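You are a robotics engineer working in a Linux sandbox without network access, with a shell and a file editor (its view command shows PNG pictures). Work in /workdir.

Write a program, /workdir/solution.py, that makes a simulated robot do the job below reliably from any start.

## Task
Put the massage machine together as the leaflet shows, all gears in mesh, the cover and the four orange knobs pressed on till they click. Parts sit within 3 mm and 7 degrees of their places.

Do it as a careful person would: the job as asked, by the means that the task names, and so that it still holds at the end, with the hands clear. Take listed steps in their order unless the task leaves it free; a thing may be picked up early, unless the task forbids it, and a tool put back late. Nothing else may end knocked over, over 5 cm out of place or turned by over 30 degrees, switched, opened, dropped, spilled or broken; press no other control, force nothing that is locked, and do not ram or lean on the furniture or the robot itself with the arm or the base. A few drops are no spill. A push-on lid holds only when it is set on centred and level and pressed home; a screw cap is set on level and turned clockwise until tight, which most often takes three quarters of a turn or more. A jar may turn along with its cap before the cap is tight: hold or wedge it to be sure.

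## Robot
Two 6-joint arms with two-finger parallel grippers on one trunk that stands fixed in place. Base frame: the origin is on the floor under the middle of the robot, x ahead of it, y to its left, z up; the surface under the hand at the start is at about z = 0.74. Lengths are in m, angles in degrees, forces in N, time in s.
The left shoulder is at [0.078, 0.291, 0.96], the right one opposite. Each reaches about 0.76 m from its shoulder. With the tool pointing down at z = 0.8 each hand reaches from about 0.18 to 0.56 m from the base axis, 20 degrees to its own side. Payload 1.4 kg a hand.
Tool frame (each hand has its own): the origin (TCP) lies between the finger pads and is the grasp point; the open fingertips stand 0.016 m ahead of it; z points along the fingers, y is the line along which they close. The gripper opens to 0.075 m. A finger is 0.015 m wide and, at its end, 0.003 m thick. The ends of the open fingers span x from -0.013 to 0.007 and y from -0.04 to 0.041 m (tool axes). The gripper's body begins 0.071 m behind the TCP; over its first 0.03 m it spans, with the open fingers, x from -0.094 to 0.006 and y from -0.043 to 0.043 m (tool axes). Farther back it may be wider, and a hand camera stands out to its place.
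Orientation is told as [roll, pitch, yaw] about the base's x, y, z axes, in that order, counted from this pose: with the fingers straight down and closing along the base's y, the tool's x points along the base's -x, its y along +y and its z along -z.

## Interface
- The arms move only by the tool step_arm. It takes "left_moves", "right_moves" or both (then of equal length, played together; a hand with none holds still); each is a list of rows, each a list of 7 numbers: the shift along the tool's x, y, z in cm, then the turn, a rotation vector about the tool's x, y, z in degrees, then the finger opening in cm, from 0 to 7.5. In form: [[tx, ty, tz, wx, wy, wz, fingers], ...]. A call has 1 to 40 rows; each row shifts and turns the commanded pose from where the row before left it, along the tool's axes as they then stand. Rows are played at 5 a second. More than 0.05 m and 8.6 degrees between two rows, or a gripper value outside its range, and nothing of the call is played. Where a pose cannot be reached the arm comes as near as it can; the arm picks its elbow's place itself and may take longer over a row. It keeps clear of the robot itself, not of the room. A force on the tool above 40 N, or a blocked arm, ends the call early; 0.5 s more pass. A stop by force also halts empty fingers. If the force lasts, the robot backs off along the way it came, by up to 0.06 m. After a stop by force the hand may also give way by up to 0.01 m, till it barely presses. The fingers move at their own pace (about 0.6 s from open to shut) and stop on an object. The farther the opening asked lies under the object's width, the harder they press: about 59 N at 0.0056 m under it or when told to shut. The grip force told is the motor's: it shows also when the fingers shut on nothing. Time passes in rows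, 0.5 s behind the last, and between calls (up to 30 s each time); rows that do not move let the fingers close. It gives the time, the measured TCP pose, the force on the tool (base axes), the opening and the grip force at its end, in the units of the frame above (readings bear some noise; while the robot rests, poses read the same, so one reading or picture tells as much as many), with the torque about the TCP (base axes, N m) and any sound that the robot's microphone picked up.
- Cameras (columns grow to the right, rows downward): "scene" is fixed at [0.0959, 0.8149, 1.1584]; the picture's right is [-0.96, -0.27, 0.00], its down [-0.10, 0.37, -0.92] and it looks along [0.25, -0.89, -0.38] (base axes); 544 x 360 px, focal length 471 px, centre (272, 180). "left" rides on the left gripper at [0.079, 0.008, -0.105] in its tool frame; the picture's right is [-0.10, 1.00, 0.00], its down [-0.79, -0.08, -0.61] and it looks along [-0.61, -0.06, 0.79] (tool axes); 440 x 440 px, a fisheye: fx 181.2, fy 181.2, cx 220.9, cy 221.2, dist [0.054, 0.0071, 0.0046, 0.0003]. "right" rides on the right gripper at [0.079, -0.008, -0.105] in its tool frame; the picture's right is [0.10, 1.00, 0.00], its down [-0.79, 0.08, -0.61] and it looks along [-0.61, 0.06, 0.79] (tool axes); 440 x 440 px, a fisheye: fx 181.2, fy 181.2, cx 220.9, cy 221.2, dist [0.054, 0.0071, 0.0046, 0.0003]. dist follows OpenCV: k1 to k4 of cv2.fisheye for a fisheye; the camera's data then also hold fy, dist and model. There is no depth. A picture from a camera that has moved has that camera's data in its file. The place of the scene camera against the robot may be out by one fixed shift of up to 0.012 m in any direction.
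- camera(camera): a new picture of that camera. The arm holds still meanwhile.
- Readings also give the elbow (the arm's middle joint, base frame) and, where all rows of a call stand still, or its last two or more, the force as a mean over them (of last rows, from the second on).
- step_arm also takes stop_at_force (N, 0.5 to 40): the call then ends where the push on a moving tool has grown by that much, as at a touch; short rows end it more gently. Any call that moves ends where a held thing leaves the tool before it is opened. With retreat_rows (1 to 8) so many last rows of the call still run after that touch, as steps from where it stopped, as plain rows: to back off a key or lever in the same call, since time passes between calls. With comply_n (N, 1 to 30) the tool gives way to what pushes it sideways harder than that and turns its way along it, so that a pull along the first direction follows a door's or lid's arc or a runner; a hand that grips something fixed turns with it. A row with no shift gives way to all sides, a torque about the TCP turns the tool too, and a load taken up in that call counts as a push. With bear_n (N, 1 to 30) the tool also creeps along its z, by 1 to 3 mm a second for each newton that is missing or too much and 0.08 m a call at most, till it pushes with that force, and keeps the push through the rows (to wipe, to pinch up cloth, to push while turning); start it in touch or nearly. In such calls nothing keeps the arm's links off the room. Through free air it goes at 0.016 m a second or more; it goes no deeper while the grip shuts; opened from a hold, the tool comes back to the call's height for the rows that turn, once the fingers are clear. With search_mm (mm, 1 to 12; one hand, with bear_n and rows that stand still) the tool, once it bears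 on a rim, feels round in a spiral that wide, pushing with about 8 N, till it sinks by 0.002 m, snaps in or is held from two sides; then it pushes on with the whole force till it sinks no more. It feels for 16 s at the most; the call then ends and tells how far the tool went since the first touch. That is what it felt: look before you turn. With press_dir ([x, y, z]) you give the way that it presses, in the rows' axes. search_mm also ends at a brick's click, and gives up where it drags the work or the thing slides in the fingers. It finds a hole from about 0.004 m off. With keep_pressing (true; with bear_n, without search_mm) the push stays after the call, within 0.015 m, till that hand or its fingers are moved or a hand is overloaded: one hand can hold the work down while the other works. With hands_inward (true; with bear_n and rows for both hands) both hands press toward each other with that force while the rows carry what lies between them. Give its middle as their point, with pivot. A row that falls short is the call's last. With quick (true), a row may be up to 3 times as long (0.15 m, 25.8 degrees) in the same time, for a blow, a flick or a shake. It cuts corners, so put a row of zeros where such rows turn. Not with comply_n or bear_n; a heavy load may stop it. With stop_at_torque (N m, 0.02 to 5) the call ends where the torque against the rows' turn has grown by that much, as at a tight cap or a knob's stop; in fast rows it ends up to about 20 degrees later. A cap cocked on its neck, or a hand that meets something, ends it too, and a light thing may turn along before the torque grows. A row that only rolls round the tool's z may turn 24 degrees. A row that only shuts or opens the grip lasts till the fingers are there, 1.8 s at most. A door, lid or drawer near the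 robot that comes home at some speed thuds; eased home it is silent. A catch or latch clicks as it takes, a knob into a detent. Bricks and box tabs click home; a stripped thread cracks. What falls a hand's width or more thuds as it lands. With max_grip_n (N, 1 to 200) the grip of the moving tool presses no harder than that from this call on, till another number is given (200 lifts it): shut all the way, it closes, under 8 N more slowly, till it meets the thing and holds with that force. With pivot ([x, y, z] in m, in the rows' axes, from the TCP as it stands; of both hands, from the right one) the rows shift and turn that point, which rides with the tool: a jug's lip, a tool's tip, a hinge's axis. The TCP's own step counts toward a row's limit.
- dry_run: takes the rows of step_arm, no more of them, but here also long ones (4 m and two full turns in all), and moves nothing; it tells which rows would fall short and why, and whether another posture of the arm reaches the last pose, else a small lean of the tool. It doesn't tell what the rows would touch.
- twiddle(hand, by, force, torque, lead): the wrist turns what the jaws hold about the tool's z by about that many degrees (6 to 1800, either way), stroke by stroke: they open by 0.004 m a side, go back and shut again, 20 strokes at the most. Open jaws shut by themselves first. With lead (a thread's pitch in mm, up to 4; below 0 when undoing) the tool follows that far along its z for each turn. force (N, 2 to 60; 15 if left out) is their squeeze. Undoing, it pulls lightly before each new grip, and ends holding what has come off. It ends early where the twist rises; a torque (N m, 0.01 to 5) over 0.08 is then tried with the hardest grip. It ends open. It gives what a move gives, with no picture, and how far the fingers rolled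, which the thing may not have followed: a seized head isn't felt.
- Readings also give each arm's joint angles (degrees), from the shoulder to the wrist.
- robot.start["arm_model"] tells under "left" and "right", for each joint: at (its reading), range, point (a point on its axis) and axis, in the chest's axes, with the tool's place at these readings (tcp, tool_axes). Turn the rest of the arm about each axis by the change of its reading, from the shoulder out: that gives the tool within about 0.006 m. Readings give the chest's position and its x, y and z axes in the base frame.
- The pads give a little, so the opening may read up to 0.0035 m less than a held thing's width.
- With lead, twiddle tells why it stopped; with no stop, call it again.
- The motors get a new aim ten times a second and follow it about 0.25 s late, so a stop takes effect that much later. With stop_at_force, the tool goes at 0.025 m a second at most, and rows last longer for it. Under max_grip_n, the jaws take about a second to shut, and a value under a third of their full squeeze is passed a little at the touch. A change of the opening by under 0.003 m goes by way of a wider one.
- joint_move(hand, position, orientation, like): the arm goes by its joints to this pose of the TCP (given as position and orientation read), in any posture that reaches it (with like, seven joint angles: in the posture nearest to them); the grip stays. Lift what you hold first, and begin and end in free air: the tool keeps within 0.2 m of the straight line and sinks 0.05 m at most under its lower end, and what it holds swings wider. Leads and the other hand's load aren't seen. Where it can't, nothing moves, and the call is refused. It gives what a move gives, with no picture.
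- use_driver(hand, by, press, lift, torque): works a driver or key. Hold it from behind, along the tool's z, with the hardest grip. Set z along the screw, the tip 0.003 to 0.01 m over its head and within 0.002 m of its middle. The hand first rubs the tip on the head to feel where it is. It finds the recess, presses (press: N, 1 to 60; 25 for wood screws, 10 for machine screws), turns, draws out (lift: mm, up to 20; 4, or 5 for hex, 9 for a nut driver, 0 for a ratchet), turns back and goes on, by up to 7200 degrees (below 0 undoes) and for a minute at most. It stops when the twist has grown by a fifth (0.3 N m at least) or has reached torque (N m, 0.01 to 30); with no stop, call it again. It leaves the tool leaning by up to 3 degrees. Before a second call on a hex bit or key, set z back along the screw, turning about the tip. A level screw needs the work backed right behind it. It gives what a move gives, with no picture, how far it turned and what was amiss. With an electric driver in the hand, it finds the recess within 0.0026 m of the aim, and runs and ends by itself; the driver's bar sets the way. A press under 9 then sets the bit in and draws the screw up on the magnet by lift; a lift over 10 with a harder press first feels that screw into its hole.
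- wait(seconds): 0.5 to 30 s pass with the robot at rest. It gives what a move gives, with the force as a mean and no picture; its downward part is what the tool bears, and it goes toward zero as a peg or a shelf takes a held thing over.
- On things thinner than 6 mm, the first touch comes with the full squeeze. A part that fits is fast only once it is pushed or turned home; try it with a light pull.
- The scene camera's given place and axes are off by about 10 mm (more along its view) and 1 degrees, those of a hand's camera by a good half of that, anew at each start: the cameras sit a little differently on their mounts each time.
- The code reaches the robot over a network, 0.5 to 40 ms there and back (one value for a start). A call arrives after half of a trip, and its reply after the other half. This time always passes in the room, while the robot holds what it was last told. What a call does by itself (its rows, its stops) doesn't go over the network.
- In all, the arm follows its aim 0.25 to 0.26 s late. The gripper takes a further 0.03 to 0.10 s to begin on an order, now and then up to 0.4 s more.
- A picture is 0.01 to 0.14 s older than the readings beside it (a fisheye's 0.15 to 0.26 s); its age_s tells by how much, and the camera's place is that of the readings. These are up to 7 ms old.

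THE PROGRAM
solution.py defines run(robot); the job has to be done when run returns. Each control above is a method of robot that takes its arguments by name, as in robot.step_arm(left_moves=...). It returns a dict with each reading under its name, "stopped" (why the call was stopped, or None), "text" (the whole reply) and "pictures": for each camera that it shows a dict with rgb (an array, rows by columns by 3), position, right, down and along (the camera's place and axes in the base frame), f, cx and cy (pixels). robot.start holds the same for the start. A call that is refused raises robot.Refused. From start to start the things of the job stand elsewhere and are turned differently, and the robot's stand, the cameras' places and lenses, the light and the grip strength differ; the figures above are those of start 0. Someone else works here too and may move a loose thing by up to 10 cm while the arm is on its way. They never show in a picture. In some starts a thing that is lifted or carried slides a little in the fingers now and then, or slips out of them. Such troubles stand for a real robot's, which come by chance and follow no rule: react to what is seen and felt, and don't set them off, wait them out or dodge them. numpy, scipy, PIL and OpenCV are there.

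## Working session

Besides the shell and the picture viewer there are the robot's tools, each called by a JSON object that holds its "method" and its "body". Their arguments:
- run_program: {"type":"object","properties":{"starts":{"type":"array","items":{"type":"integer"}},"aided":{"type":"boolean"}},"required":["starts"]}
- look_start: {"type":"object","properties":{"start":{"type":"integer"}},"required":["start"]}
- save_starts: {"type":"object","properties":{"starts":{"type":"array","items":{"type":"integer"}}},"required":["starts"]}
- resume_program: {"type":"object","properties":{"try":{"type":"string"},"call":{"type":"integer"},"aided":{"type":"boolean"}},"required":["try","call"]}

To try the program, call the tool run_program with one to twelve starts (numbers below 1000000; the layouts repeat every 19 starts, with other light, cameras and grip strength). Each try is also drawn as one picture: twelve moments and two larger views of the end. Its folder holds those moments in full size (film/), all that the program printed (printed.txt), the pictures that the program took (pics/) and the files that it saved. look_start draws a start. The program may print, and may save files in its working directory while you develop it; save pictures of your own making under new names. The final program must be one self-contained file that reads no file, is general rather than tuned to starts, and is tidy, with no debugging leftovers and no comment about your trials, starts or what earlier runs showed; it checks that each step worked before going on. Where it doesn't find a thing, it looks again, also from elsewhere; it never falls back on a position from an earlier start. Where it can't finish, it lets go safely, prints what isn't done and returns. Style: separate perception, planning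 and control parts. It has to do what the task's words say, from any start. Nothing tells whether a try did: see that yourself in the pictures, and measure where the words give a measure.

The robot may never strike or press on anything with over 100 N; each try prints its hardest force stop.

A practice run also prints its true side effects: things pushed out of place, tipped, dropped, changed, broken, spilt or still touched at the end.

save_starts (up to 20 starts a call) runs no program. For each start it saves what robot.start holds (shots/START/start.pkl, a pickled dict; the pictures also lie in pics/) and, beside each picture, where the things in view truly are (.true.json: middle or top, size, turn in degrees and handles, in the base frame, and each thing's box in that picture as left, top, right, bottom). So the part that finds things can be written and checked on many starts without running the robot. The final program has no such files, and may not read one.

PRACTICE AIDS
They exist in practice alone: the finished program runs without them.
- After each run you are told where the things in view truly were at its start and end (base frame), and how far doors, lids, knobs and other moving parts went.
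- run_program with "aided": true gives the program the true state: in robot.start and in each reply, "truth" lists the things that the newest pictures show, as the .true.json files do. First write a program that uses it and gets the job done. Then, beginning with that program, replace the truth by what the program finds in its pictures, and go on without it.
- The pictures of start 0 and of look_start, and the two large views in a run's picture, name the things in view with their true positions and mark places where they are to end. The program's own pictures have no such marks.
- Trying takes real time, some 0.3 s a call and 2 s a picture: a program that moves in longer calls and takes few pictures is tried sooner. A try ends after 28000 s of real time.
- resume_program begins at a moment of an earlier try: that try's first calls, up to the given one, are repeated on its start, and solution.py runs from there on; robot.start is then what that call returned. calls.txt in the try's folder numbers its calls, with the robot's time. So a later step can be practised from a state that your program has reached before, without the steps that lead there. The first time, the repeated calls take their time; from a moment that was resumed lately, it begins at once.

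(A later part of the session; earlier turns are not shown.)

```bash
cd /workdir; cat src/70_job.py src/64_hands.py src/67_insertion.py
```

```text
# ----------------------------------------------------------------------------
# The job: look round, then fetch, put in and check one part after the other
# ----------------------------------------------------------------------------
SETBACKS = 8  # so many may happen in one step of the leaflet


class Job:
    def __init__(self, robot):
        self.scene = Scene()
        self.planner = Planner(self.scene)
        self.hands = Hands(robot, self.scene, self.planner)
        self.steps = leaflet_steps()
        self.plan, self.failed = None, []

    def find_all(self):
        """Looks round, and again from elsewhere while a part is missing."""
        views = []
        for scatter in (bool(self.scene.footing), 1, 1):
            views = self.hands.survey(views, scatter)
            if not any(map(self.scene.missing, KINDS)):
                break

    def choose(self, plans, kind):
        """The best of the plans that the robot finds clear of its own body."""
        def cost(plan):
            return plan.cost + 0.3 * (plan.hand in self.hands.parked) + sum(map(plan.is_like, self.failed))

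        for plan in sorted(plans, key=cost):
            arm = self.hands.arms[plan.hand]
            self.hands.make_way(arm)
            if arm.can_pass(self.planner.outline(plan)):
                return plan
        raise Lost(f"no {kind.name} was found within reach")

    def fetch(self, kind, make_plans):
        """Takes a part to its seat, or to a stop on its way there."""
        for _ in range(4):
            plan = self.choose(make_plans(), kind)
            if self.hands.inspect(plan):
                break
        else:
            raise Trouble(f"the {kind.name} does not keep its place")
        self.plan = plan
        self.hands.pick(plan)
        if plan.stops:
            self.hands.set_down(plan, plan.stops)
        else:
            Insertion(self.hands, plan).run()
        self.plan = None

    def fill(self, seat):
        """Brings a part to the seat, by way of some stops on the table if it needs them."""
        for _ in range(5):
            if seat.part is None:
                self.fetch(seat.kind, lambda: [plan for part in self.scene.loose if part.kind.name == seat.kind.name
                                               for plan in self.planner.ranked(part, seat)[:40]])
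        if seat.part is None:
            raise Trouble(f"the {seat.kind.name} gets no nearer to its seat")

    def clear_the_way(self):
        """Moves those discs and knobs to freer spots that the finished machine would put out of reach."""
        for index in (-2, -1):
            seat = self.steps[index][0]
            ahead = [other for step in self.steps[:len(self.steps) + index + 1] for other in step
                     if other is not seat and other.part is None]
            later = Planner(self.scene.foreseen(ahead, seat.kind))
            for part in [part for part in self.scene.loose if part.kind is seat.kind]:
                ways = functools.partial(self.planner.via_table, part, seat, later)
                if not later.can_take(part) and ways():
                    self.fetch(seat.kind, ways)

    def free_hand(self):
        """Gives up the plan that a setback has interrupted."""
        if self.plan is not None:
            self.hands.give_up(self.plan)
            self.failed.append(self.plan)
            self.plan = None

    def do_step(self, seats):
        """Fills the seats of one step of the leaflet, and starts anew after a setback."""
        lost = not self.scene.machine_found
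        for setback in itertools.count():
            try:
                self.free_hand()
                if lost:
                    self.find_all()
                    lost = False
                if seats[0].kind in (DRIVE, COVER) and setback < 5:
                    self.clear_the_way()
                for seat in np.roll(seats, -setback):
                    self.fill(seat)
                break
            except Trouble as trouble:
                if setback == SETBACKS:
                    raise
                print(f"Trying again, because {trouble}.")
                lost = lost or isinstance(trouble, Lost) or setback % 3 == 2
        if not all(seat.done for seat in seats):
            raise Trouble(f"a {seats[0].kind.name} cannot be pressed home")

    def withdraw(self):
        """Lets go of what is still held, and takes both hands away."""
        for action in (self.free_hand, *[functools.partial(self.hands.park, arm) for arm in self.hands.arms.values()]):
            try:
                action()
            except Trouble as trouble:
                print(f"Could not withdraw fully, because {trouble}.")

    def left_to_do(self):
        return [seat.kind.name for seats in self.steps for seat in seats if not seat.done]


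def run(robot):
    job = Job(robot)
    try:
        for seats in job.steps:
            job.do_step(seats)
    except Trouble as trouble:
        print(f"Stopped, because {trouble}. Not in place: {', '.join(job.left_to_do())}.")
    finally:
        job.withdraw()
# ----------------------------------------------------------------------------
# Control: looking round, and picking up and setting down parts
# ----------------------------------------------------------------------------
SURVEY = ((40, 50, 930, 20, 0), (-20, 170, 890, -25, 0), (60, 330, 900, -20, 15), (130, 170, 890, 15, 25),
          (110, 0, 880, 35, 20), (10, -40, 860, -30, 5))  # ahead of and beside the machine, height, yaw, lean
SCATTER = (30, 30, 15, 15, 8)  # how far a repeated survey strays from these


class Hands:
    """Both hands at work in the scene, one at a time; the other waits at its side."""

    def __init__(self, robot, scene, planner):
        self.scene, self.planner = scene, planner
        self.rig = Rig(robot, scene.calibration)
        self.arms, self.parked = self.rig.arms, set()
        self.random = np.random.default_rng(0)

    def look(self, arm, search=False):
        """Takes a picture and learns from the machine in it. Gives the picture and whether the machine was seen."""
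        picture = arm.picture()
        clear = picture.without(arm.load.hulls(arm.tool)) if arm.load else picture
        seen = self.scene.track_machine(clear, arm) or (search and self.scene.search_machine(clear, arm))
        picture.pose = self.scene.calibration.camera(arm.hand, arm.q, arm.play)
        return picture, seen

    def go(self, arm, target):
        arm.move(*(self.planner.route(arm, target) if self.scene.leaflet is not None else [target]))

    def park(self, arm):
        if arm.hand not in self.parked:
            self.go(arm, tool_pose((270, 420 * SIDE[arm.hand], 950)))
            self.parked.add(arm.hand)

    def make_way(self, arm):
        for other in self.arms.values():
            if other is not arm:
                self.park(other)

    def travel(self, arm, target):
        self.make_way(arm)
        self.parked.discard(arm.hand)
        self.go(arm, target)

    def rise(self, arm, height):
        arm.straight(self.planner.within_reach(arm.hand, shift(z=height) @ arm.tool))

    def survey(self, earlier, scatter):
        """Looks at the whole table with both hands and takes stock. Gives the views, with the earlier ones."""
        scene, views = self.scene, list(earlier)
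        for arm in self.arms.values():
            views.append((self.look(arm, search=True)[0], arm.hand, arm.q, arm.play))
        for hand, arm in self.arms.items():
            arm.asked_opening = 75
            for ahead, beside, z, yaw, lean in SURVEY + self.random.uniform(-1, 1, (6, 5)) * SCATTER * scatter:
                at = scene.housing[:3, 3] + (ahead, SIDE[hand] * beside, z - TABLE)
                azimuth = np.arctan2(*(at - shoulder_of(hand))[1::-1])
                view = tool_pose(at, azimuth + SIDE[hand] * yaw * DEG, lean * DEG)
                self.travel(arm, self.planner.within_reach(hand, view))
                views.append((self.look(arm, search=True)[0], hand, arm.q, arm.play))
        if not scene.machine_found:
            raise Lost("the housing was not found")
        for picture, *posture in views:
            picture.pose = scene.calibration.camera(*posture)
        scene.take_stock([view[0] for view in views])
        return views

    def inspect(self, plan):
        """Looks at a part from close by. Returns whether it still lies as it did when the plan was made."""
        arm, part, before = self.arms[plan.hand], plan.part, plan.part.place
        arm.asked_opening = plan.grip.wide
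        self.travel(arm, self.planner.viewpoint(plan))
        picture, _ = self.look(arm)
        if self.scene.see_loose(picture, part, False):
            moved = change(before, part.place)
            turned = 0 if part.kind in (KNOB, MOTOR, IDLER) else wrap(moved[5], part.kind.period)
            return np.linalg.norm(moved[:2]) < 12 and abs(turned) < 0.15
        if not self.scene.seek_loose(picture, part):
            raise Lost(f"the {part.kind.name} is no longer in its place")
        return False

    def pick(self, plan):
        arm, part, scene = self.arms[plan.hand], plan.part, self.scene
        if np.linalg.norm((arm.tool - plan.grasp())[:2, 3]) > 12:
            arm.straight(shift(z=(arm.tool - plan.grasp())[2, 3]) @ plan.grasp())
        arm.straight(shift(z=POISE) @ plan.grasp())
        picture, _ = self.look(arm)
        if not (scene.see_loose(picture, part, True) or scene.hides(picture, part)):
            raise Trouble(f"the {part.kind.name} is not between the fingers")
        arm.trim(shift(z=POISE) @ plan.grasp(), 2)
        for _ in range(3):
            arm.straight(plan.grasp())
            if (arm.tool - plan.grasp())[2, 3] < 2.5:
                break
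        arm.trim(plan.grasp(), 2.5)
        arm.grip(0)
        if not plan.grip.fits(arm.opening):
            raise Trouble(f"the {part.kind.name} was not gripped")
        scene.loose.remove(part)
        plan.origin = upright(part.place)
        part.place, arm.load = inv(arm.tool) @ part.place @ pose(rot_z(plan.grip.skew)), part
        scene.see_gripped(self.look(arm)[0], arm)
        plan.hold = part.place
        self.rise(arm, 30)
        if not plan.grip.fits(arm.opening):
            raise Slipped(f"the {part.kind.name} slipped out of the fingers")

    def let_go(self, plan):
        """Opens the hand and lifts it off the part."""
        arm, part = self.arms[plan.hand], plan.part
        arm.load, part.place = None, arm.tool @ part.place
        above = shift(z=part.kind.solid.height - plan.grip.tip + 16) @ arm.tool
        for _ in range(3):
            with contextlib.suppress(Slipped):
                arm.grip(self.planner.release_opening(arm, plan.grip))
                arm.straight(self.planner.within_reach(arm.hand, above))
                return

    def set_down(self, plan, stops):
        """Sets the held part on the table; one that has tipped too far to be levelled rights itself there."""
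        arm, part = self.arms[plan.hand], plan.part
        stop = stops[self.planner.best_turn(arm.hand, plan.grip, plan.hold, stops) or 0]

        def low_over(height):
            holds = [between(part.place, plan.hold, share) for share in (0, 0.5, 1)]
            tool = max((stop @ inv(hold) for hold in holds), key=lambda t: min(self.planner.room(arm.hand, t), DEG))
            return shift(z=TABLE + height - apply(tool @ part.place, part.kind.solid.base)[:, 2].min()) @ tool

        self.travel(arm, low_over(30))
        self.scene.see_held(self.look(arm)[0], arm)
        arm.straight(low_over(5))
        arm.bear(3 if tilt_of(arm.tool @ part.place) < 4 * DEG else 8)
        self.let_go(plan)
        if part.kind is FALLEN and tilt_of(part.place) > 45 * DEG:
            part.kind, part.place = MOTOR, part.place @ FALLEN.solid.foot
        part.place = upright(part.place)
        self.scene.loose.append(part)

    def give_up(self, plan):
        """Puts a part that is still held back where it was, and lifts the hand."""
        arm = self.arms[plan.hand]
        if arm.load and plan.grip.fits(arm.opening):
            self.rise(arm, 30)
            self.set_down(plan, alike(plan.part.kind, plan.origin))
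        else:
            arm.load = None
            arm.grip(plan.grip.wide)
            self.rise(arm, 45)
# ----------------------------------------------------------------------------
# Control: putting a held part into its seat
# ----------------------------------------------------------------------------
LOOKOUTS = ((0, 0, 0), (55, 0, 35), (30, 90, 45), (30, -90, 45), (0, 0, 70))  # ahead of and beside a seat, higher
TRIES = (0, 0, 2, -2, 3.5, -3.5)  # offsets along the line of sight, where a picture tells least


class Insertion:
    def __init__(self, hands, plan):
        self.hands, self.scene, self.planner = hands, hands.scene, hands.planner
        self.plan, self.part, self.kind = plan, plan.part, plan.part.kind
        self.arm, self.clicks = hands.arms[plan.hand], hands.rig.clicks
        self.turn = 0  # which of the turns that look alike the part goes in with

    @property
    def goal(self):
        return alike(self.kind, self.plan.seat.goal())[self.turn]

    @property
    def clicked(self):
        return self.hands.rig.clicks > self.clicks

    def held(self):
        """The held part's place in the housing."""
        return inv(self.scene.housing) @ self.arm.tool @ self.part.place

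    def offset(self):
        return (self.held() - self.goal)[:3, 3]

    def tool_over(self, height, aside=(0, 0)):
        return self.scene.housing @ shift(*aside, height) @ self.goal @ inv(self.part.place)

    def look(self, search=False):
        """Looks at the machine and at the held part. Returns whether each was seen."""
        picture, seen = self.hands.look(self.arm, search)
        held = self.scene.see_held(picture, self.arm)
        if self.kind is KNOB and seen:
            self.scene.see_disc_turn(picture.without(self.part.hulls(self.arm.tool)), self.plan.seat.mate.part)
        return seen, held

    def hover(self, ahead=0, beside=0, higher=0):
        """Brings the held part over its seat, or near it."""
        goals = [self.scene.housing @ goal for goal in alike(self.kind, self.plan.seat.goal())]
        self.turn = self.planner.best_turn(self.arm.hand, self.plan.grip, self.part.place, goals)
        if self.turn is None:
            raise Trouble(f"the {self.kind.name} cannot be put in as it is held")
        tool = self.tool_over(max(self.scene.machine_height() + 10 - self.goal[2, 3], DEPTH[self.kind] + 20))
        tool = pose(at=rot_z(yaw_of(tool)) @ (-ahead, beside, higher)) @ tool
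        self.hands.travel(self.arm, self.planner.within_reach(self.arm.hand, tool))

    def carry(self):
        """Brings the held part over its seat, with a look at the machine on the way."""
        for lookout in LOOKOUTS[self.kind is COVER:]:
            self.hover(*lookout)
            if self.look(search=True)[0]:
                if np.linalg.norm(self.offset()[:2]) > 10:
                    self.hover()
                return
        raise Lost("the machine was not seen")

    def line_up(self, height, aside=(0, 0)):
        """Brings the held part level and straight over its goal."""
        for _ in range(3):
            self.arm.straight(self.tool_over(height, aside))
            if not self.look()[1] and self.kind is COVER:
                raise Trouble("the cover is not seen in the fingers")
            miss = change(shift(*aside, height) @ self.goal, self.held())
            if np.linalg.norm(miss[:2]) < 7 and np.linalg.norm(miss[3:]) < (3 if self.kind is COVER else 7) * DEG:
                self.arm.trim(self.tool_over(height, aside), 0.7)
                return
        raise Trouble(f"the {self.kind.name} does not come over its seat")

    def wiggle(self, force):
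        """Presses while the held part is led round a small circle and turned to and fro."""
        foot = pose(at=(self.arm.tool @ self.part.place)[:3, 3])
        radius, turn = (2.5 if self.kind is KNOB else 4), {IDLER: 6, DRIVE: 4, DISC: 5}.get(self.kind, 1.5) * DEG
        moves = [flat(radius * np.cos(a), radius * np.sin(a), turn * np.sin(a / 2), 0)
                 for a in np.linspace(0, 4 * np.pi, 15)]
        self.arm.bear(force, 20, [foot @ move @ inv(foot) for move in moves + [np.eye(4)]])

    def seen_in_seat(self):
        """The part's place against its goal in a new picture, or None."""
        place = self.scene.see_in_seat(self.hands.look(self.arm)[0], self.kind, self.goal)
        return None if place is None else inv(self.goal) @ place

    def is_down(self):
        """Whether the held part has gone all the way down, by what is felt and seen."""
        felt, seen = self.offset()[2], self.seen_in_seat()
        return felt < 2.5 if seen is None else felt < 6 and seen[2, 3] < 4

    def lower(self):
        """Lowers the held part into its seat."""
        depth, drift = DEPTH[self.kind], np.zeros(2)
        if self.kind is COVER:
            self.line_up(31)
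        for attempt, distance in enumerate(TRIES):
            if attempt or self.offset()[2] > depth + 26:
                self.arm.straight(self.tool_over(depth + 18))
            if attempt and self.kind is KNOB:
                self.look()
            aside = distance * unit((inv(self.scene.housing) @ self.arm.tool)[:2, 0])
            self.line_up(depth + 5, aside + drift)
            self.arm.bear(6)
            touch = self.offset()
            if touch[2] > 2 and not self.clicked:
                self.wiggle(6)
            for force in (14, 28):
                if self.kind is COVER and not self.clicked and self.offset()[2] < depth - 2:
                    self.arm.bear(force, 12)
            if self.clicked or (self.kind is not COVER and self.is_down()):
                return
            drift = np.clip(drift - 0.6 * (touch[:2] - aside), -2.5, 2.5)
            self.hands.rise(self.arm, depth + 4 - self.offset()[2])
        raise Trouble(f"the {self.kind.name} does not go in")

    def press(self, force):
        """Presses on the released part with the shut fingertips, so that it can follow its seat."""
        arm = self.arm
        arm.grip(0)
        top = apply(self.scene.housing @ self.goal, (0, 0, self.kind.solid.height + (5 if self.kind is KNOB else 14)))
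        tip = (np.clip(-40 * arm.tool[2, 0], -4, 4), 0, 16)
        over = pose(arm.tool[:3, :3], top - arm.tool[:3, :3] @ tip)
        arm.straight(over)
        arm.trim(over, 1.5)
        arm.bear(force, 12)
        self.hands.rise(arm, 20)

    def is_home(self):
        """Whether the released part has clicked or, if it has no catch, has stayed down. Notes how it is turned."""
        if self.kind in (COVER, KNOB):
            return self.clicked
        seen = self.seen_in_seat()
        if seen is not None:
            self.part.place = self.goal @ pose(rot_z(yaw_of(seen)))
        return seen is None or seen[2, 3] < 4.5

    def release(self):
        """Lets go of the part in its seat, and presses it home if it needs that."""
        seat = self.plan.seat
        self.part.place, seat.part = self.goal, self.part
        self.scene.mounted.append(self.part)
        seat.done = self.is_home()
        for force in (10, 18, 28):
            if not seat.done:
                with contextlib.suppress(Trouble):
                    self.press(force)
                seat.done = self.is_home()
        if not seat.done and self.seen_in_seat() is None:
            self.scene.mounted.remove(self.part)
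            seat.part = None
            raise Lost(f"the {self.kind.name} has left its seat")

    def run(self):
        self.carry()
        try:
            self.lower()
            self.hands.let_go(self.plan)
        except Slipped:
            self.hands.let_go(self.plan)
            if self.seen_in_seat() is None:
                raise
        self.release()
```

```bash
cd /workdir; cat src/50_planning.py
```

```text
# ----------------------------------------------------------------------------
# Planning: where each part belongs, how to hold it and which way to go
# ----------------------------------------------------------------------------
POISE = 15  # the open hand takes a last look this high over its grasp


class Grip:
    """A way to hold a kind of part.

    `width` lies between the fingers, which come down wider by `spare`; `tip` is the fingertips' height
    over the part's foot, and `yaws` are the hand's turns against the part. A hand that comes down
    turned on by `skew` turns the part that far as it shuts. The hand holds the part so far `along` its
    x, at a point that lies `back` of the fingertips' axis.
    """

    def __init__(self, width, tip, yaws=range(0, 360, 15), spare=20, skew=0, back=0, along=0):
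        self.width, self.tip, self.yaws, self.skew, self.back = width, tip, np.radians(yaws), skew * DEG, back
        self.wide, self.ajar, self.along = width + spare, width + 7, along
        self.cost = 10 * abs(self.skew) + back / 2

    def fits(self, opening):
        """Whether the reading of the shut fingers, whose pads give a little, tells of this hold."""
        return abs(opening + 1 - self.width) < 3

    def tool(self, yaw, lean):
        """The tool's pose in the part's axes. Leaning fingers hold with a corner, so they reach further on."""
        slant = abs(np.sin(lean))
        tips = rot_z(yaw) @ (9 * np.sin(lean) * slant, 0, self.tip + 7.5 * slant) + (self.along, 0, 0)
        return tool_pose(tips, yaw, lean) @ shift(self.back, 0, -16)


GRIPS = {BATTERY: [Grip(22, 17, (0, 180)), Grip(52, 17, (90, 270)),
                   *[Grip(22, 17, (0, 180), 36, skew) for skew in (-35, -20, 20, 35)]],
         MOTOR: [Grip(14, 31, spare=9.5)], IDLER: [Grip(16, 10, spare=9.5)], DRIVE: [Grip(22, 13)],
         FALLEN: [Grip(32, 4, (0, 180), along=-13), Grip(32, 10, (0, 180), 10, along=-13)],
         COVER: [Grip(21, 10.5, (90, 270))], KNOB: [Grip(28.6, 5.5), Grip(28.6, 9.5, back=3)],
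         DISC: [Grip(22.5, 8.5, [a + b for a in (0, 180) for b in range(-45, 46, 15)])]}
DEPTH = {BATTERY: 11.5, MOTOR: 11.5, IDLER: 12, DRIVE: 12, COVER: 7, DISC: 10, KNOB: 8}  # from first touch to home
TEETH = {MOTOR: 10, IDLER: 12, DRIVE: 24}
LEANS = np.radians([0, 10, 20, 30, 40, 50, -4, -8, -16, -24])


class Seat:
    """A part's place in the housing as the leaflet shows it; `mate` is the seat that it meshes with or sits on."""

    def __init__(self, kind, x, y, z, yaw=0.0, mate=None):
        self.kind, self.drawn, self.mate = kind, flat(x, y, yaw * DEG, z), mate
        self.part, self.done = None, False

    def goal(self):
        """The place, adapted to how the mate truly sits."""
        if self.mate is None or self.mate.part is None:
            return self.drawn
        mate, yaw = self.mate.part.place, yaw_of(self.drawn)
        if self.kind is KNOB:
            return mate @ inv(self.mate.drawn) @ self.drawn
        if self.kind is DISC:
            return self.drawn @ pose(rot_z(wrap(yaw_of(mate) - yaw, DRIVE.period)))
        own, other = TEETH[self.kind], TEETH[self.mate.kind]
        way = np.arctan2(*(self.drawn - self.mate.drawn)[1::-1, 3])
        meshed = way + np.pi + (np.pi - other * (yaw_of(mate) - way)) / own
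        return self.drawn @ pose(rot_z(wrap(meshed - yaw, 2 * np.pi / own)))


def alike(kind, place):
    """The place in all turns in which a part looks the same."""
    step = 15 * DEG if kind is KNOB else kind.period
    return [place @ pose(rot_z(k * step)) for k in range(round(2 * np.pi / step))]


def leaflet_steps():
    """The seats in the leaflet's order; those of one step may be filled in any order."""
    motor = Seat(MOTOR, *MOTOR_RING, 6.6, 18)
    idler = Seat(IDLER, POSTS[1], 0, 27.2, 15, motor)
    idlers = [idler, Seat(IDLER, POSTS[2], 0, 27.2, 0, idler)]
    drives = [Seat(DRIVE, POSTS[0], 0, 27.2, 0, idlers[0]), Seat(DRIVE, POSTS[3], 0, 27.2, 7.5, idlers[1])]
    discs = [Seat(DISC, POSTS[0], 0, 58.2, 0, drives[0]), Seat(DISC, POSTS[3], 0, 58.2, 97.5, drives[1])]
    knobs = [Seat(KNOB, *apply(disc.drawn, (x, 0, 7.5)), mate=disc) for disc in discs for x in (-29, 29)]
    return [[Seat(BATTERY, 0, -42.75, 6.6)], [motor], idlers[:1], idlers[1:], drives, [Seat(COVER, 0, 0, 43.7)],
            discs, knobs]


def hand_points(opening):
    """Points on the gripper, its camera and the wrist, in the tool's axes."""
    edges = np.linspace(FINGER, np.roll(FINGER, -1, 0), 8, endpoint=False).reshape(-1, 3)
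    thick = np.interp(edges[:, 2], (-62, -52, -29, -6, 16), (26, 23, 14.3, 7.1, 2.9))
    thick *= np.clip(1 + edges[:, 0] / 80, 0, 1)
    finger = np.vstack([edges * (1, 0, 1), np.c_[edges[:, 0], thick, edges[:, 2]]])
    points = [(finger + (0, opening / 2, 0)) * (1, s, 1) for s in (1, -1)]
    points += [Prism(oblong(50, 45, 0, (6, 6)) - (44, 0), 0, 0).at(z) for z in (-66, -100)]
    points += [Prism(oblong(25, 85, 0, (8, 3)) - (40, 0), 0, 0).at(z) for z in (-105, -135)]
    points += [Prism(circle(45, (-44, 0), 12), 0, 0).at(z) for z in (-135, -170, -210)]
    points += [[(x, y, z) for x, z in ((88, -97), (68, -112), (106, -117), (86, -133)) for y in (-22, 0, 22)]]
    return np.vstack(points + [np.linspace((0, 0, -115), (70, 0, -105), 6)])


class Relief:
    """Heights of all that a hand must keep clear of, grown by several margins."""

    CELL, CORNER = 2.0, np.array([40, -720])
    MARGINS, COSTS = (2, 4, 8, 16), (np.inf, 3, 1, 0.3)

    def __init__(self, scene, but=None):
        heights = np.zeros((720, 450), np.float32)
        inner = oblong(106, 71, 11, (2, 2))[::-1]
        wall = np.vstack([HOUSING_BOX.outline, HOUSING_BOX.outline[:1], inner, inner[:1]])
        tops = [Prism(wall, 0, 0).at(50)] + [Prism(circle(6, (x, 0), 8), 0, 0).at(39) for x in POSTS]
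        tops = [apply(scene.housing, top) for top in tops]
        for parts, frame in ((scene.loose, np.eye(4)), (scene.mounted, scene.housing)):
            tops += [apply(frame @ part.place, prism.at(prism.high))
                     for part in parts if part is not but for prism in part.kind.solid.prisms]
        tops += [Prism(circle(62, shoulder_of(hand)[:2]), 0, 0).at(TABLE + 400) for hand in SIDE]
        for up in np.arange(0, 310, 5):
            strip = leaflet_points(scene.leaflet, np.array([-220, 220]), up + 5) - scene.leaflet[:3, 0] * 6
            tops.append(np.vstack([strip, strip[::-1] + scene.leaflet[:3, 0] * 60]))
        for top in sorted(tops, key=lambda top: top[0, 2]):
            corners = np.rint((top[:, :2] - self.CORNER) / self.CELL * 16).astype(np.int32)
            cv2.fillPoly(heights, [corners], float(top[0, 2] - TABLE), shift=4)
        heights[:, 0] = 400
        self.to_platform, self.grown = inv(scene.platform), []
        for margin in self.MARGINS:
            size = 2 * int(margin / self.CELL) + 1
            grown = cv2.dilate(heights, cv2.getStructuringElement(cv2.MORPH_ELLIPSE, (size, size)))
            self.grown.append(grown + np.where(grown > 0, margin / 2, 1))

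    def crowding(self, points):
        cells = np.clip(np.rint((points[:, :2] - self.CORNER) / self.CELL).astype(int), 0, (449, 719))
        ahead, _, z = apply(self.to_platform, points).T
        gap = np.hypot(np.maximum(ahead, 0), z - np.clip(z, *PLATFORM)).min()
        return next((cost for margin, cost, grown in zip(self.MARGINS, self.COSTS, self.grown)
                     if gap < margin or (z - TABLE < grown[cells[:, 1], cells[:, 0]]).any()), 0)


class Plan:
    """A hand's way of taking a part to a seat, or first to one of some `stops` on the table."""

    def __init__(self, cost, part, hand, grip, yaw, lean, stops=None):
        self.cost, self.part, self.hand, self.grip, self.lean, self.stops = cost, part, hand, grip, lean, stops
        self.heading = yaw_of(part.place) + yaw + grip.skew
        self.seat = self.origin = self.hold = None

    def is_like(self, other):
        return (self.hand, self.grip) == (other.hand, other.grip) and abs(wrap(self.heading - other.heading)) < 20 * DEG

    def held(self):
        """The part's place in the tool's axes, with the hand's heading kept as far as the grip allows."""
        yaw = self.heading - self.grip.skew - yaw_of(self.part.place)
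        return inv(self.grip.tool(min(self.grip.yaws, key=lambda allowed: abs(wrap(allowed - yaw))), self.lean))

    def grasp(self):
        """The tool's pose for the part's latest place."""
        return self.part.place @ pose(rot_z(self.grip.skew)) @ inv(self.held())


class Planner:
    def __init__(self, scene):
        self.scene, self.calibration = scene, scene.calibration

    def room(self, hand, tool):
        return joint_room(self.calibration.joints(hand, tool, 3))

    def pose_cost(self, hand, tool, points, relief, rise=35):
        """How awkward it is to come down to this pose."""
        cost = relief.crowding(apply(tool, points))
        if cost == np.inf:
            return cost
        room = self.room(hand, tool)
        if room > 3 * DEG:
            room = min(room, self.room(hand, shift(z=rise) @ tool))
        return cost + max(0, 3 - room / (7 * DEG)) if room > 3 * DEG else np.inf

    def plans(self, part, goals, lean_cost):
        """All ways of carrying a part to one of these goals in the base frame, the best first."""
        relief, plans = Relief(self.scene, part), []
        unturned = flat(*goals[0][:2, 3], 0, goals[0][2, 3])
        for grip, hand, lean in itertools.product(GRIPS[part.kind], SIDE, LEANS):
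            wide, ajar = hand_points(grip.wide), hand_points(grip.ajar)

            @functools.cache
            def put_cost(step):
                return self.pose_cost(hand, unturned @ grip.tool(step * 5 * DEG, lean), ajar, relief)

            for yaw in grip.yaws:
                cost = self.pose_cost(hand, part.place @ grip.tool(yaw + grip.skew, lean), wide, relief)
                if cost < np.inf:
                    cost += min(put_cost(round(wrap(yaw_of(goal) + yaw) / (5 * DEG))) for goal in goals)
                    cost += lean_cost * lean ** 2 + (lean < 0) + grip.cost
                    plans.append(Plan(cost, part, hand, grip, yaw, lean))
        return sorted((plan for plan in plans if plan.cost < np.inf), key=lambda plan: plan.cost)

    def can_take(self, part):
        relief, grip = Relief(self.scene, part), GRIPS[part.kind][0]
        points = hand_points(grip.wide)
        return any(self.pose_cost(hand, part.place @ grip.tool(yaw, lean), points, relief) < 3
                   for lean, hand, yaw in itertools.product(LEANS, SIDE, grip.yaws))

    def righting(self, part):
        """Ways of raising a fallen part so far, where it lies, that it drops onto its foot."""
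        relief, grip, solid = Relief(self.scene, part), GRIPS[part.kind][0], part.kind.solid
        raised = pose(rot_y(35 * DEG), (0, 0, 0.6 * solid.foot[2, 3])) @ inv(solid.foot)
        stops = [part.place @ shift(grip.along) @ pose(rot_z(yaw * DEG)) @ raised for yaw in range(0, 360, 30)]
        points, plans = hand_points(grip.wide), []
        for hand, yaw, lean in itertools.product(SIDE, grip.yaws, LEANS):
            cost = self.pose_cost(hand, part.place @ grip.tool(yaw, lean), points, relief)
            if cost < np.inf:
                cost += min(self.pose_cost(hand, stop @ grip.tool(yaw, lean), points, relief) for stop in stops)
                plans.append(Plan(cost, part, hand, grip, yaw, lean, stops))
        return sorted((plan for plan in plans if plan.cost < np.inf), key=lambda plan: plan.cost)

    def to_seat(self, part, seat):
        goals = alike(part.kind, self.scene.housing @ seat.goal())
        plans = self.righting(part) if part.kind is FALLEN else self.plans(part, goals, 10)
        for plan in plans:
            plan.seat = seat
        return plans

    def free_spots(self, part):
        """Places on the table, amid those where things have stood, with room round them."""
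        relief = Relief(self.scene, part)
        hull = cv2.convexHull(np.float32(self.scene.footing))
        grid = [np.array(at) for at in itertools.product(range(200, 660, 12), range(-400, 400, 12))
                if cv2.pointPolygonTest(hull, at, True) > 0.5 * part.kind.solid.radius]
        for room in (14, 4):
            ring = np.vstack([circle(r, count=40) for r in np.linspace(0, part.kind.solid.radius + room, 6)])
            spots = [at for at in grid if relief.crowding(np.c_[ring + at, np.full(len(ring), TABLE + 2)]) <= 1]
            if len(spots) > 20:
                break
        return spots

    def via_table(self, part, seat, later):
        """Ways of first setting the part down where the `later` planner can take it on to the seat."""
        ends = part.place[:3, 3], (self.scene.housing @ seat.drawn)[:3, 3]
        shoulders = [min(map(shoulder_of, SIDE), key=lambda s: np.linalg.norm(s - end))[:2] for end in ends]

        def stretch(spot):
            return max(abs(np.linalg.norm(spot - shoulder) - 420) for shoulder in shoulders)

        options, tried, place = [], [], part.place
        for spot in sorted(self.free_spots(part), key=stretch):
            if len(tried) == 6 or any(np.linalg.norm(spot - other) < 45 for other in tried):
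                continue
            tried.append(spot)
            for turn in np.arange(0, part.kind.period, 45 * DEG)[:1 if part.kind is KNOB else 4]:
                part.place = stop = flat(*spot, yaw_of(self.scene.housing @ seat.drawn) + turn)
                onward = later.to_seat(part, seat)
                part.place = place
                for plan in self.plans(part, alike(part.kind, stop), 1.5)[:5] if onward else []:
                    plan.cost, plan.seat, plan.stops = plan.cost + onward[0].cost + 2, seat, alike(part.kind, stop)
                    options.append(plan)
        return options

    def ranked(self, part, seat):
        plans = self.to_seat(part, seat)
        if not plans or plans[0].cost > 4:
            plans += self.via_table(part, seat, self)
        return sorted(plans, key=lambda plan: plan.cost)

    def best_turn(self, hand, grip, held, goals):
        """Of goals in the base frame that look alike, the index of the one best reached with a part held so."""
        relief, points = Relief(self.scene), hand_points(grip.ajar)
        for higher in (0, 4):
            tools = [shift(z=higher) @ goal @ inv(held) for goal in goals]
            costs = [self.pose_cost(hand, tool, points, relief) for tool in tools]
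            rolls = [self.calibration.joints(hand, tool)[5] if cost < np.inf else 0 for tool, cost in zip(tools, costs)]
            if min(costs) < np.inf:
                return int(np.argmin(costs + 0.3 * np.square(rolls)))
        return None

    def outline(self, plan):
        """The main poses of a plan, the low ones a little too low and too near the robot."""
        grasp, held = plan.grasp(), plan.held()
        goals = plan.stops or alike(plan.part.kind, self.scene.housing @ plan.seat.goal())
        put = goals[self.best_turn(plan.hand, plan.grip, held, goals) or 0] @ inv(held)
        poses = []
        for low in (grasp, put):
            high = self.within_reach(plan.hand, shift(z=60) @ low)
            poses += [high, shift(-7, 0, -8) @ low, high]
        return poses

    def viewpoint(self, plan):
        """A pose over the part from which the camera sees it past the platform."""
        tool = shift(z=plan.part.kind.solid.height + 22) @ plan.grasp()
        eye = apply(inv(self.scene.platform) @ tool, nominal_mount(plan.hand)[:3, 3])
        tool = self.within_reach(plan.hand, shift(x=max(0, 10 - eye[0])) @ tool)
        relief, points = Relief(self.scene), hand_points(plan.grip.wide)
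        rise = next((z for z in range(0, 80, 10) if relief.crowding(apply(shift(z=z) @ tool, points)) < 1), 0)
        return self.within_reach(plan.hand, shift(z=rise) @ tool)

    def release_opening(self, arm, grip):
        relief = Relief(self.scene)
        openings = np.linspace(grip.wide, grip.ajar, 4)
        return min(openings, key=lambda width: max(1, relief.crowding(apply(arm.tool, hand_points(width)))))

    def within_reach(self, hand, tool, radius=700):
        """The pose, drawn toward the shoulder as far as is needed."""
        away = (tool[:3, 3] - shoulder_of(hand)) * (1, 1, 0)
        distance = np.linalg.norm(away)
        for new in np.arange(min(distance, radius), 100, -5):
            drawn = pose(at=away * (new / distance - 1)) @ tool
            if self.room(hand, drawn) > 3 * DEG:
                return drawn
        return tool

    def route(self, arm, target):
        """Poses to pass on the way to a target: up, across and down."""
        points = hand_points(max(arm.opening, arm.asked_opening))
        if arm.load:
            points = np.vstack([points] + arm.load.hulls())
        relief, start, best = Relief(self.scene), arm.tool, (np.inf, None)
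        for height, radius in itertools.product((45, 75, 105, 140, 190), (700, 440, 360)):
            a, b = (shift(z=max(0, TABLE + height - apply(end, points)[:, 2].min())) @ end for end in (start, target))
            way = [self.within_reach(arm.hand, *stop) for stop in ((a,), (a, radius), (b, radius), (b,))]
            stations = [self.calibration.joints(arm.hand, tool) for tool in way]
            if min(joint_room(q) for q in stations) < 0:
                continue
            passed = np.vstack([np.linspace(p, q, 3 + int(np.abs(q - p).max() / (2.5 * DEG)))
                                for p, q in itertools.pairwise(stations)])
            crowding = relief.crowding(np.vstack([apply(self.calibration.tool(arm.hand, q), points) for q in passed]))
            if best[1] is None or crowding < best[0]:
                best = (crowding, way)
            if crowding == 0:
                break
        return (best[1] or []) + [target]
```

```bash
cd /workdir; cat src/60_control.py; grep -n "knob\|thud\|Trying" runs/028_start100/dev.txt | head -40
```

```text
# ----------------------------------------------------------------------------
# Control: moving the soft arms to true poses
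# ----------------------------------------------------------------------------
LAGS = np.radians([[0.22, 1.1, 0.4, 0.55, 0.45, 0.38],  # how far each joint stops short, turning back ...
                   [0.22, 0.75, 0.35, 0.55, 0.45, 0.38]])  # ... and turning on
CREEP_LAGS = np.radians([0, 1.0, 0.55, -0.55, 0, 0])  # the same while the hand sinks slowly
KICKED = (0, 3, 4, 5)  # the joints that answer well to a short kick
KICK_DEAD = np.radians([0.45, 0, 0, 0.3, 0.55, 0.25])  # a kick moves a joint only beyond this ...
KICK_GAIN = np.array([0.37, 1, 1, 0.42, 0.5, 0.45])  # ... and then by this share
KICK_SCATTER = 0.08 * DEG
STRETCHED = -25 * DEG  # beyond this angle of the elbow the arm takes longer to come to rest


class Trouble(Exception):
    """A step did not go as planned."""


class Lost(Trouble):
    """A thing is not where it was."""


class Slipped(Lost):
    """A held thing has left the fingers."""


def best_turns(error, slope):
    """The turns of up to three kicked joints that leave the least error, counting their own scatter."""
    least, best = error @ error, np.zeros(6)
    for joints in itertools.chain(*[itertools.combinations(KICKED, count) for count in (1, 2, 3)]):
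        used = np.isin(range(6), joints)
        turns = -np.linalg.lstsq(slope * used, error, rcond=None)[0] * used
        scatter = slope * used * (KICK_SCATTER + 0.2 * np.abs(turns))
        left = np.sum((error + slope @ turns) ** 2) + np.sum(scatter ** 2)
        if left < least:
            least, best = left, turns
    return best


class Arm:
    def __init__(self, rig, hand):
        self.rig, self.hand, self.calibration = rig, hand, rig.calibration
        self.aim = self.reading()
        self.q, self.play = inverse(hand, self.aim), np.zeros(6)
        self.asked_opening, self.load, self.lags = 75.0, None, LAGS.copy()
        first = Picture(rig.reply["pictures"][hand])
        self.calibration.mounts[hand] = find_mount(first, hand, self.opening)[0]
        first.hide([apply(inv(self.calibration.mount(hand)), o) for o in gripper_outlines(self.opening)])
        self.gains, self.told_mounts = first.table_gains(), []

    def _value(self, name):
        return self.rig.reply[f"{self.hand}_{name}"]

    def reading(self):
        turn = Rotation.from_euler("xyz", self._value("orientation"), degrees=True).as_matrix()
        return pose(turn @ DOWN, np.array(self._value("position")) * 1000)

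    @property
    def opening(self):
        return self._value("grip_width") * 1000

    @property
    def tool(self):
        return self.calibration.tool(self.hand, self.q, self.play)

    @property
    def aimed(self):
        return inverse(self.hand, self.aim)

    def update(self, reading):
        q = inverse(self.hand, reading)
        if q is None:
            return
        way = np.linalg.norm(change(forward(self.hand, self.q), reading) * (1, 1, 1, 150, 150, 150))
        if way > 0.6:
            self.calibration.travelled(self.hand, way)
            self.play = np.clip(self.play + (q - self.q) / SLACK, -1, 1)
        self.q = q

    def picture(self):
        picture = Picture(self.rig.call("camera", camera=self.hand)["pictures"][self.hand], self.gains)
        self.told_mounts.append(change(nominal_mount(self.hand), inv(self.reading()) @ picture.told))
        self.update(picture.told @ inv(nominal_mount(self.hand) @ nudge(np.mean(self.told_mounts, 0))))
        picture.pose = self.calibration.camera(self.hand, self.q, self.play)
        picture.hide([apply(inv(self.calibration.mount(self.hand)), o) for o in gripper_outlines(self.opening)])
        return picture

    def joints(self, tool):
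        q = self.calibration.joints(self.hand, tool)
        if joint_room(q) < 0:
            raise Trouble(f"the {self.hand} hand cannot reach there")
        return q

    def rows(self, path):
        tools = [self.aim] + [forward(self.hand, q) for q in path]
        steps = [change(a, b) for a, b in itertools.pairwise(tools)]
        return [[*(s[:3] / 10).tolist(), *np.degrees(s[3:]).tolist(), self.asked_opening / 10] for s in steps]

    def step(self, path, **options):
        """Plays joint poses, one a row, and gives the reply."""
        reply = self.rig.call("step_arm", **{f"{self.hand}_moves": self.rows(path)}, **options)
        self.aim = forward(self.hand, path[-1])
        if reply["stopped"] or "out of reach" in reply["text"] or "bear_n" in options:
            self.anchor()
        if "left the tool" in (reply["stopped"] or ""):
            raise Slipped(f"a part slipped out of the {self.hand} hand")
        return reply

    def run(self, path, **options):
        for first in range(0, len(path), 40):
            reply = self.step(path[first:first + 40], **options)
            if reply["stopped"] or "out of reach" in reply["text"]:
                raise Trouble(f"the {self.hand} hand was stopped: {reply['stopped'] or 'out of reach'}")

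    def anchor(self):
        """Sets the command to where the arm stands."""
        self.aim = self.reading()
        self.rig.call("joint_move", hand=self.hand, position=self._value("position"),
                      orientation=self._value("orientation"), like=self._value("joint angles"))

    def spaced(self, stations, step):
        """Rows along straight lines in joint space, easing out slowly enough for the soft arm not to swing."""
        stations = [self.aimed] + list(stations)
        dense = np.vstack([np.linspace(a, b, 8, endpoint=False) for a, b in itertools.pairwise(stations)]
                          + [stations[-1]])
        tools = [forward(self.hand, q) for q in dense]
        moves = np.array([change(a, b) for a, b in itertools.pairwise(tools)])
        needs = (np.linalg.norm(moves[:, :3], axis=1) / step, np.linalg.norm(moves[:, 3:], axis=1) / (7.5 * DEG),
                 np.abs(np.diff(dense, axis=0))[:, :3].max(1) / (5 * DEG))
        rows = np.r_[0, np.cumsum(np.max(needs, 0) + 1e-9)]
        for count in itertools.count(1):
            pace = np.minimum(np.minimum(0.5 * np.arange(1, count + 1), 0.25 * np.arange(count, 0, -1)), 1)
            if pace.sum() >= rows[-1]:
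                marks = np.cumsum(pace) / pace.sum() * rows[-1]
                return list(np.stack([np.interp(marks, rows, column) for column in dense.T], 1))

    def move(self, *tools, step=40.0):
        """Goes through these poses, aiming beyond each by the joints' lag, and learns that lag anew."""
        stations, last, play, joints = [], self.q, self.play, np.arange(6)
        for tool in tools:
            q = self.joints(tool)
            play = np.clip(play + (q + SLACK * play - last) / (0.5 * SLACK), -1, 1)
            leg, last = q + SLACK * play - last, q + SLACK * play
            stations.append(last + np.tanh(leg / (0.2 * DEG)) * self.lags[(leg > 0) * 1, joints])
        path, before = self.spaced(stations, step), self.q
        self.run(path + path[-1:] * (3 if last[2] < STRETCHED else 1))
        swung = ((self.q - before) * np.sign(leg) > 0.6 * DEG) & (np.abs(leg) > 0.2 * DEG)
        used = (leg[swung] > 0) * 1, joints[swung]
        lags = np.clip((self.aimed - self.q) * np.sign(leg), 0, 2 * LAGS[0])[swung]
        self.lags[used] += 0.6 * (lags - self.lags[used])

    def straight(self, tool, step=20.0):
        start = self.tool
        count = 1 + int(np.linalg.norm(change(start, tool)[:3]) / 15)
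        self.move(*[between(start, tool, (k + 1) / count) for k in range(count)], step=step)

    def trim(self, tool, tolerance, rounds=3):
        """Kicks the joints that help most, till the fingertips or the load's foot lie within the tolerance."""
        level = pose(at=(tool @ (self.load.place if self.load else shift(z=16)))[:3, 3])

        def miss(q):
            there = self.calibration.tool(self.hand, q, self.play) @ inv(tool) @ level
            return change(level, there) * (1, 1, 0, 20, 20, 30)

        for _ in range(rounds):
            error = miss(self.q)
            wanted = best_turns(error, np.array([miss(self.q + 1e-4 * axis) - error for axis in np.eye(6)]).T / 1e-4)
            if error @ error < tolerance ** 2 or not wanted.any():
                return
            way = np.sign(wanted)
            wanted = np.clip(wanted + SLACK * (way - self.play) * np.abs(way), -1.2 * DEG, 1.2 * DEG)
            rest = np.where(way == 0, self.aimed, self.q + wanted)
            kick = np.where(way == 0, rest, self.q + wanted / KICK_GAIN + way * KICK_DEAD)
            self.run([kick, rest, np.where(np.arange(6) == 3, wanted + self.aimed, rest)])

    def grip(self, opening, **options):
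        self.asked_opening = float(np.clip(opening, 0, 75))
        self.run([self.aimed] * 2, **options)

    def bear(self, force, rows=8, shifts=()):
        """Presses straight down with a force, meanwhile shifting the tool's pose in the base frame."""
        start = self.calibration.tool(self.hand, self.q)
        down = change(forward(self.hand, self.q), forward(self.hand, self.joints(shift(z=-5) @ start)))[:3]
        path = [self.joints(move @ start) + CREEP_LAGS for move in shifts] or [self.q + CREEP_LAGS]
        self.step(path + path[-1:] * (rows - len(path)), bear_n=force, press_dir=unit(down).tolist())

    def can_pass(self, tools):
        """Asks the robot whether the arm gets through these poses without meeting itself."""
        stations = [self.aimed] + [self.calibration.joints(self.hand, tool) for tool in tools]
        if min(joint_room(q) for q in stations) < 0:
            return False
        path = [q for a, b in itertools.pairwise(stations) for q in np.linspace(a, b, 4)[1:]]
        reply = self.rig.call("dry_run", **{f"{self.hand}_moves": self.rows(path)})
        return "would fall short" not in reply["text"]


class Rig:
    """The robot with its latest readings."""

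    def __init__(self, robot, calibration):
        self.robot, self.reply, self.calibration = robot, robot.start, calibration
        self.clicks = 0
        self.arms = {hand: Arm(self, hand) for hand in SIDE}

    def call(self, name, **arguments):
        try:
            reply = getattr(self.robot, name)(**arguments)
        except self.robot.Refused as refusal:
            raise Trouble(f"{name} was refused: {refusal}") from refusal
        self.clicks += any(sound in str(reply.get("heard")) for sound in ("snap", "click"))
        if "left_position" in reply:
            self.reply = reply
            for arm in self.arms.values():
                arm.update(arm.reading())
        return reply
76:#122 t214 PICK knob left lean 30 heading -75 width 28.6 cost 5.2 via table
108:Trying again, because the drive gear is not between the fingers.
170:Trying again, because the cover does not go in.
216:Trying again, because the cover does not go in.
262:Trying again, because the cover does not go in.
266:stock [('cov', 354, -284), ('dis', 392, 314), ('dis', 262, 224), ('kno', 379, 219), ('kno', 259, 307), ('kno', 217, 146)] housing [343.9  41.5] -89 missing ['knob']
267:stock [('cov', 354, -284), ('dis', 262, 224), ('dis', 392, 314), ('kno', 379, 219), ('kno', 217, 146), ('kno', 259, 307)] housing [344.   41.1] -89 missing ['knob']
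268:stock [('cov', 353, -285), ('dis', 263, 223), ('dis', 392, 314), ('kno', 380, 217), ('kno', 217, 146), ('kno', 260, 307)] housing [344.2  40.5] -89 missing ['knob']
311:Trying again, because the cover does not go in.
357:Trying again, because the cover does not go in.
403:Trying again, because the cover does not go in.
407:stock [('cov', 348, -282), ('dis', 393, 313), ('dis', 263, 223), ('kno', 380, 217), ('kno', 260, 306), ('kno', 219, 147)] housing [344.2  40.2] -89 missing ['knob']
408:stock [('cov', 348, -285), ('dis', 263, 223), ('dis', 393, 313), ('kno', 380, 217), ('kno', 260, 306), ('kno', 218, 145)] housing [344.3  40.1] -89 missing ['knob']
409:stock [('cov', 349, -286), ('dis', 263, 223), ('dis', 393, 313), ('kno', 380, 217), ('kno', 260, 306), ('kno', 217, 146)] housing [344.3  40. ] -89 missing ['knob']
452:Trying again, because the cover does not go in.
498:Trying again, because the cover does not go in.
544:Stopped, because the cover does not go in. Not in place: cover, disc, disc, knob, knob, knob, knob.
```

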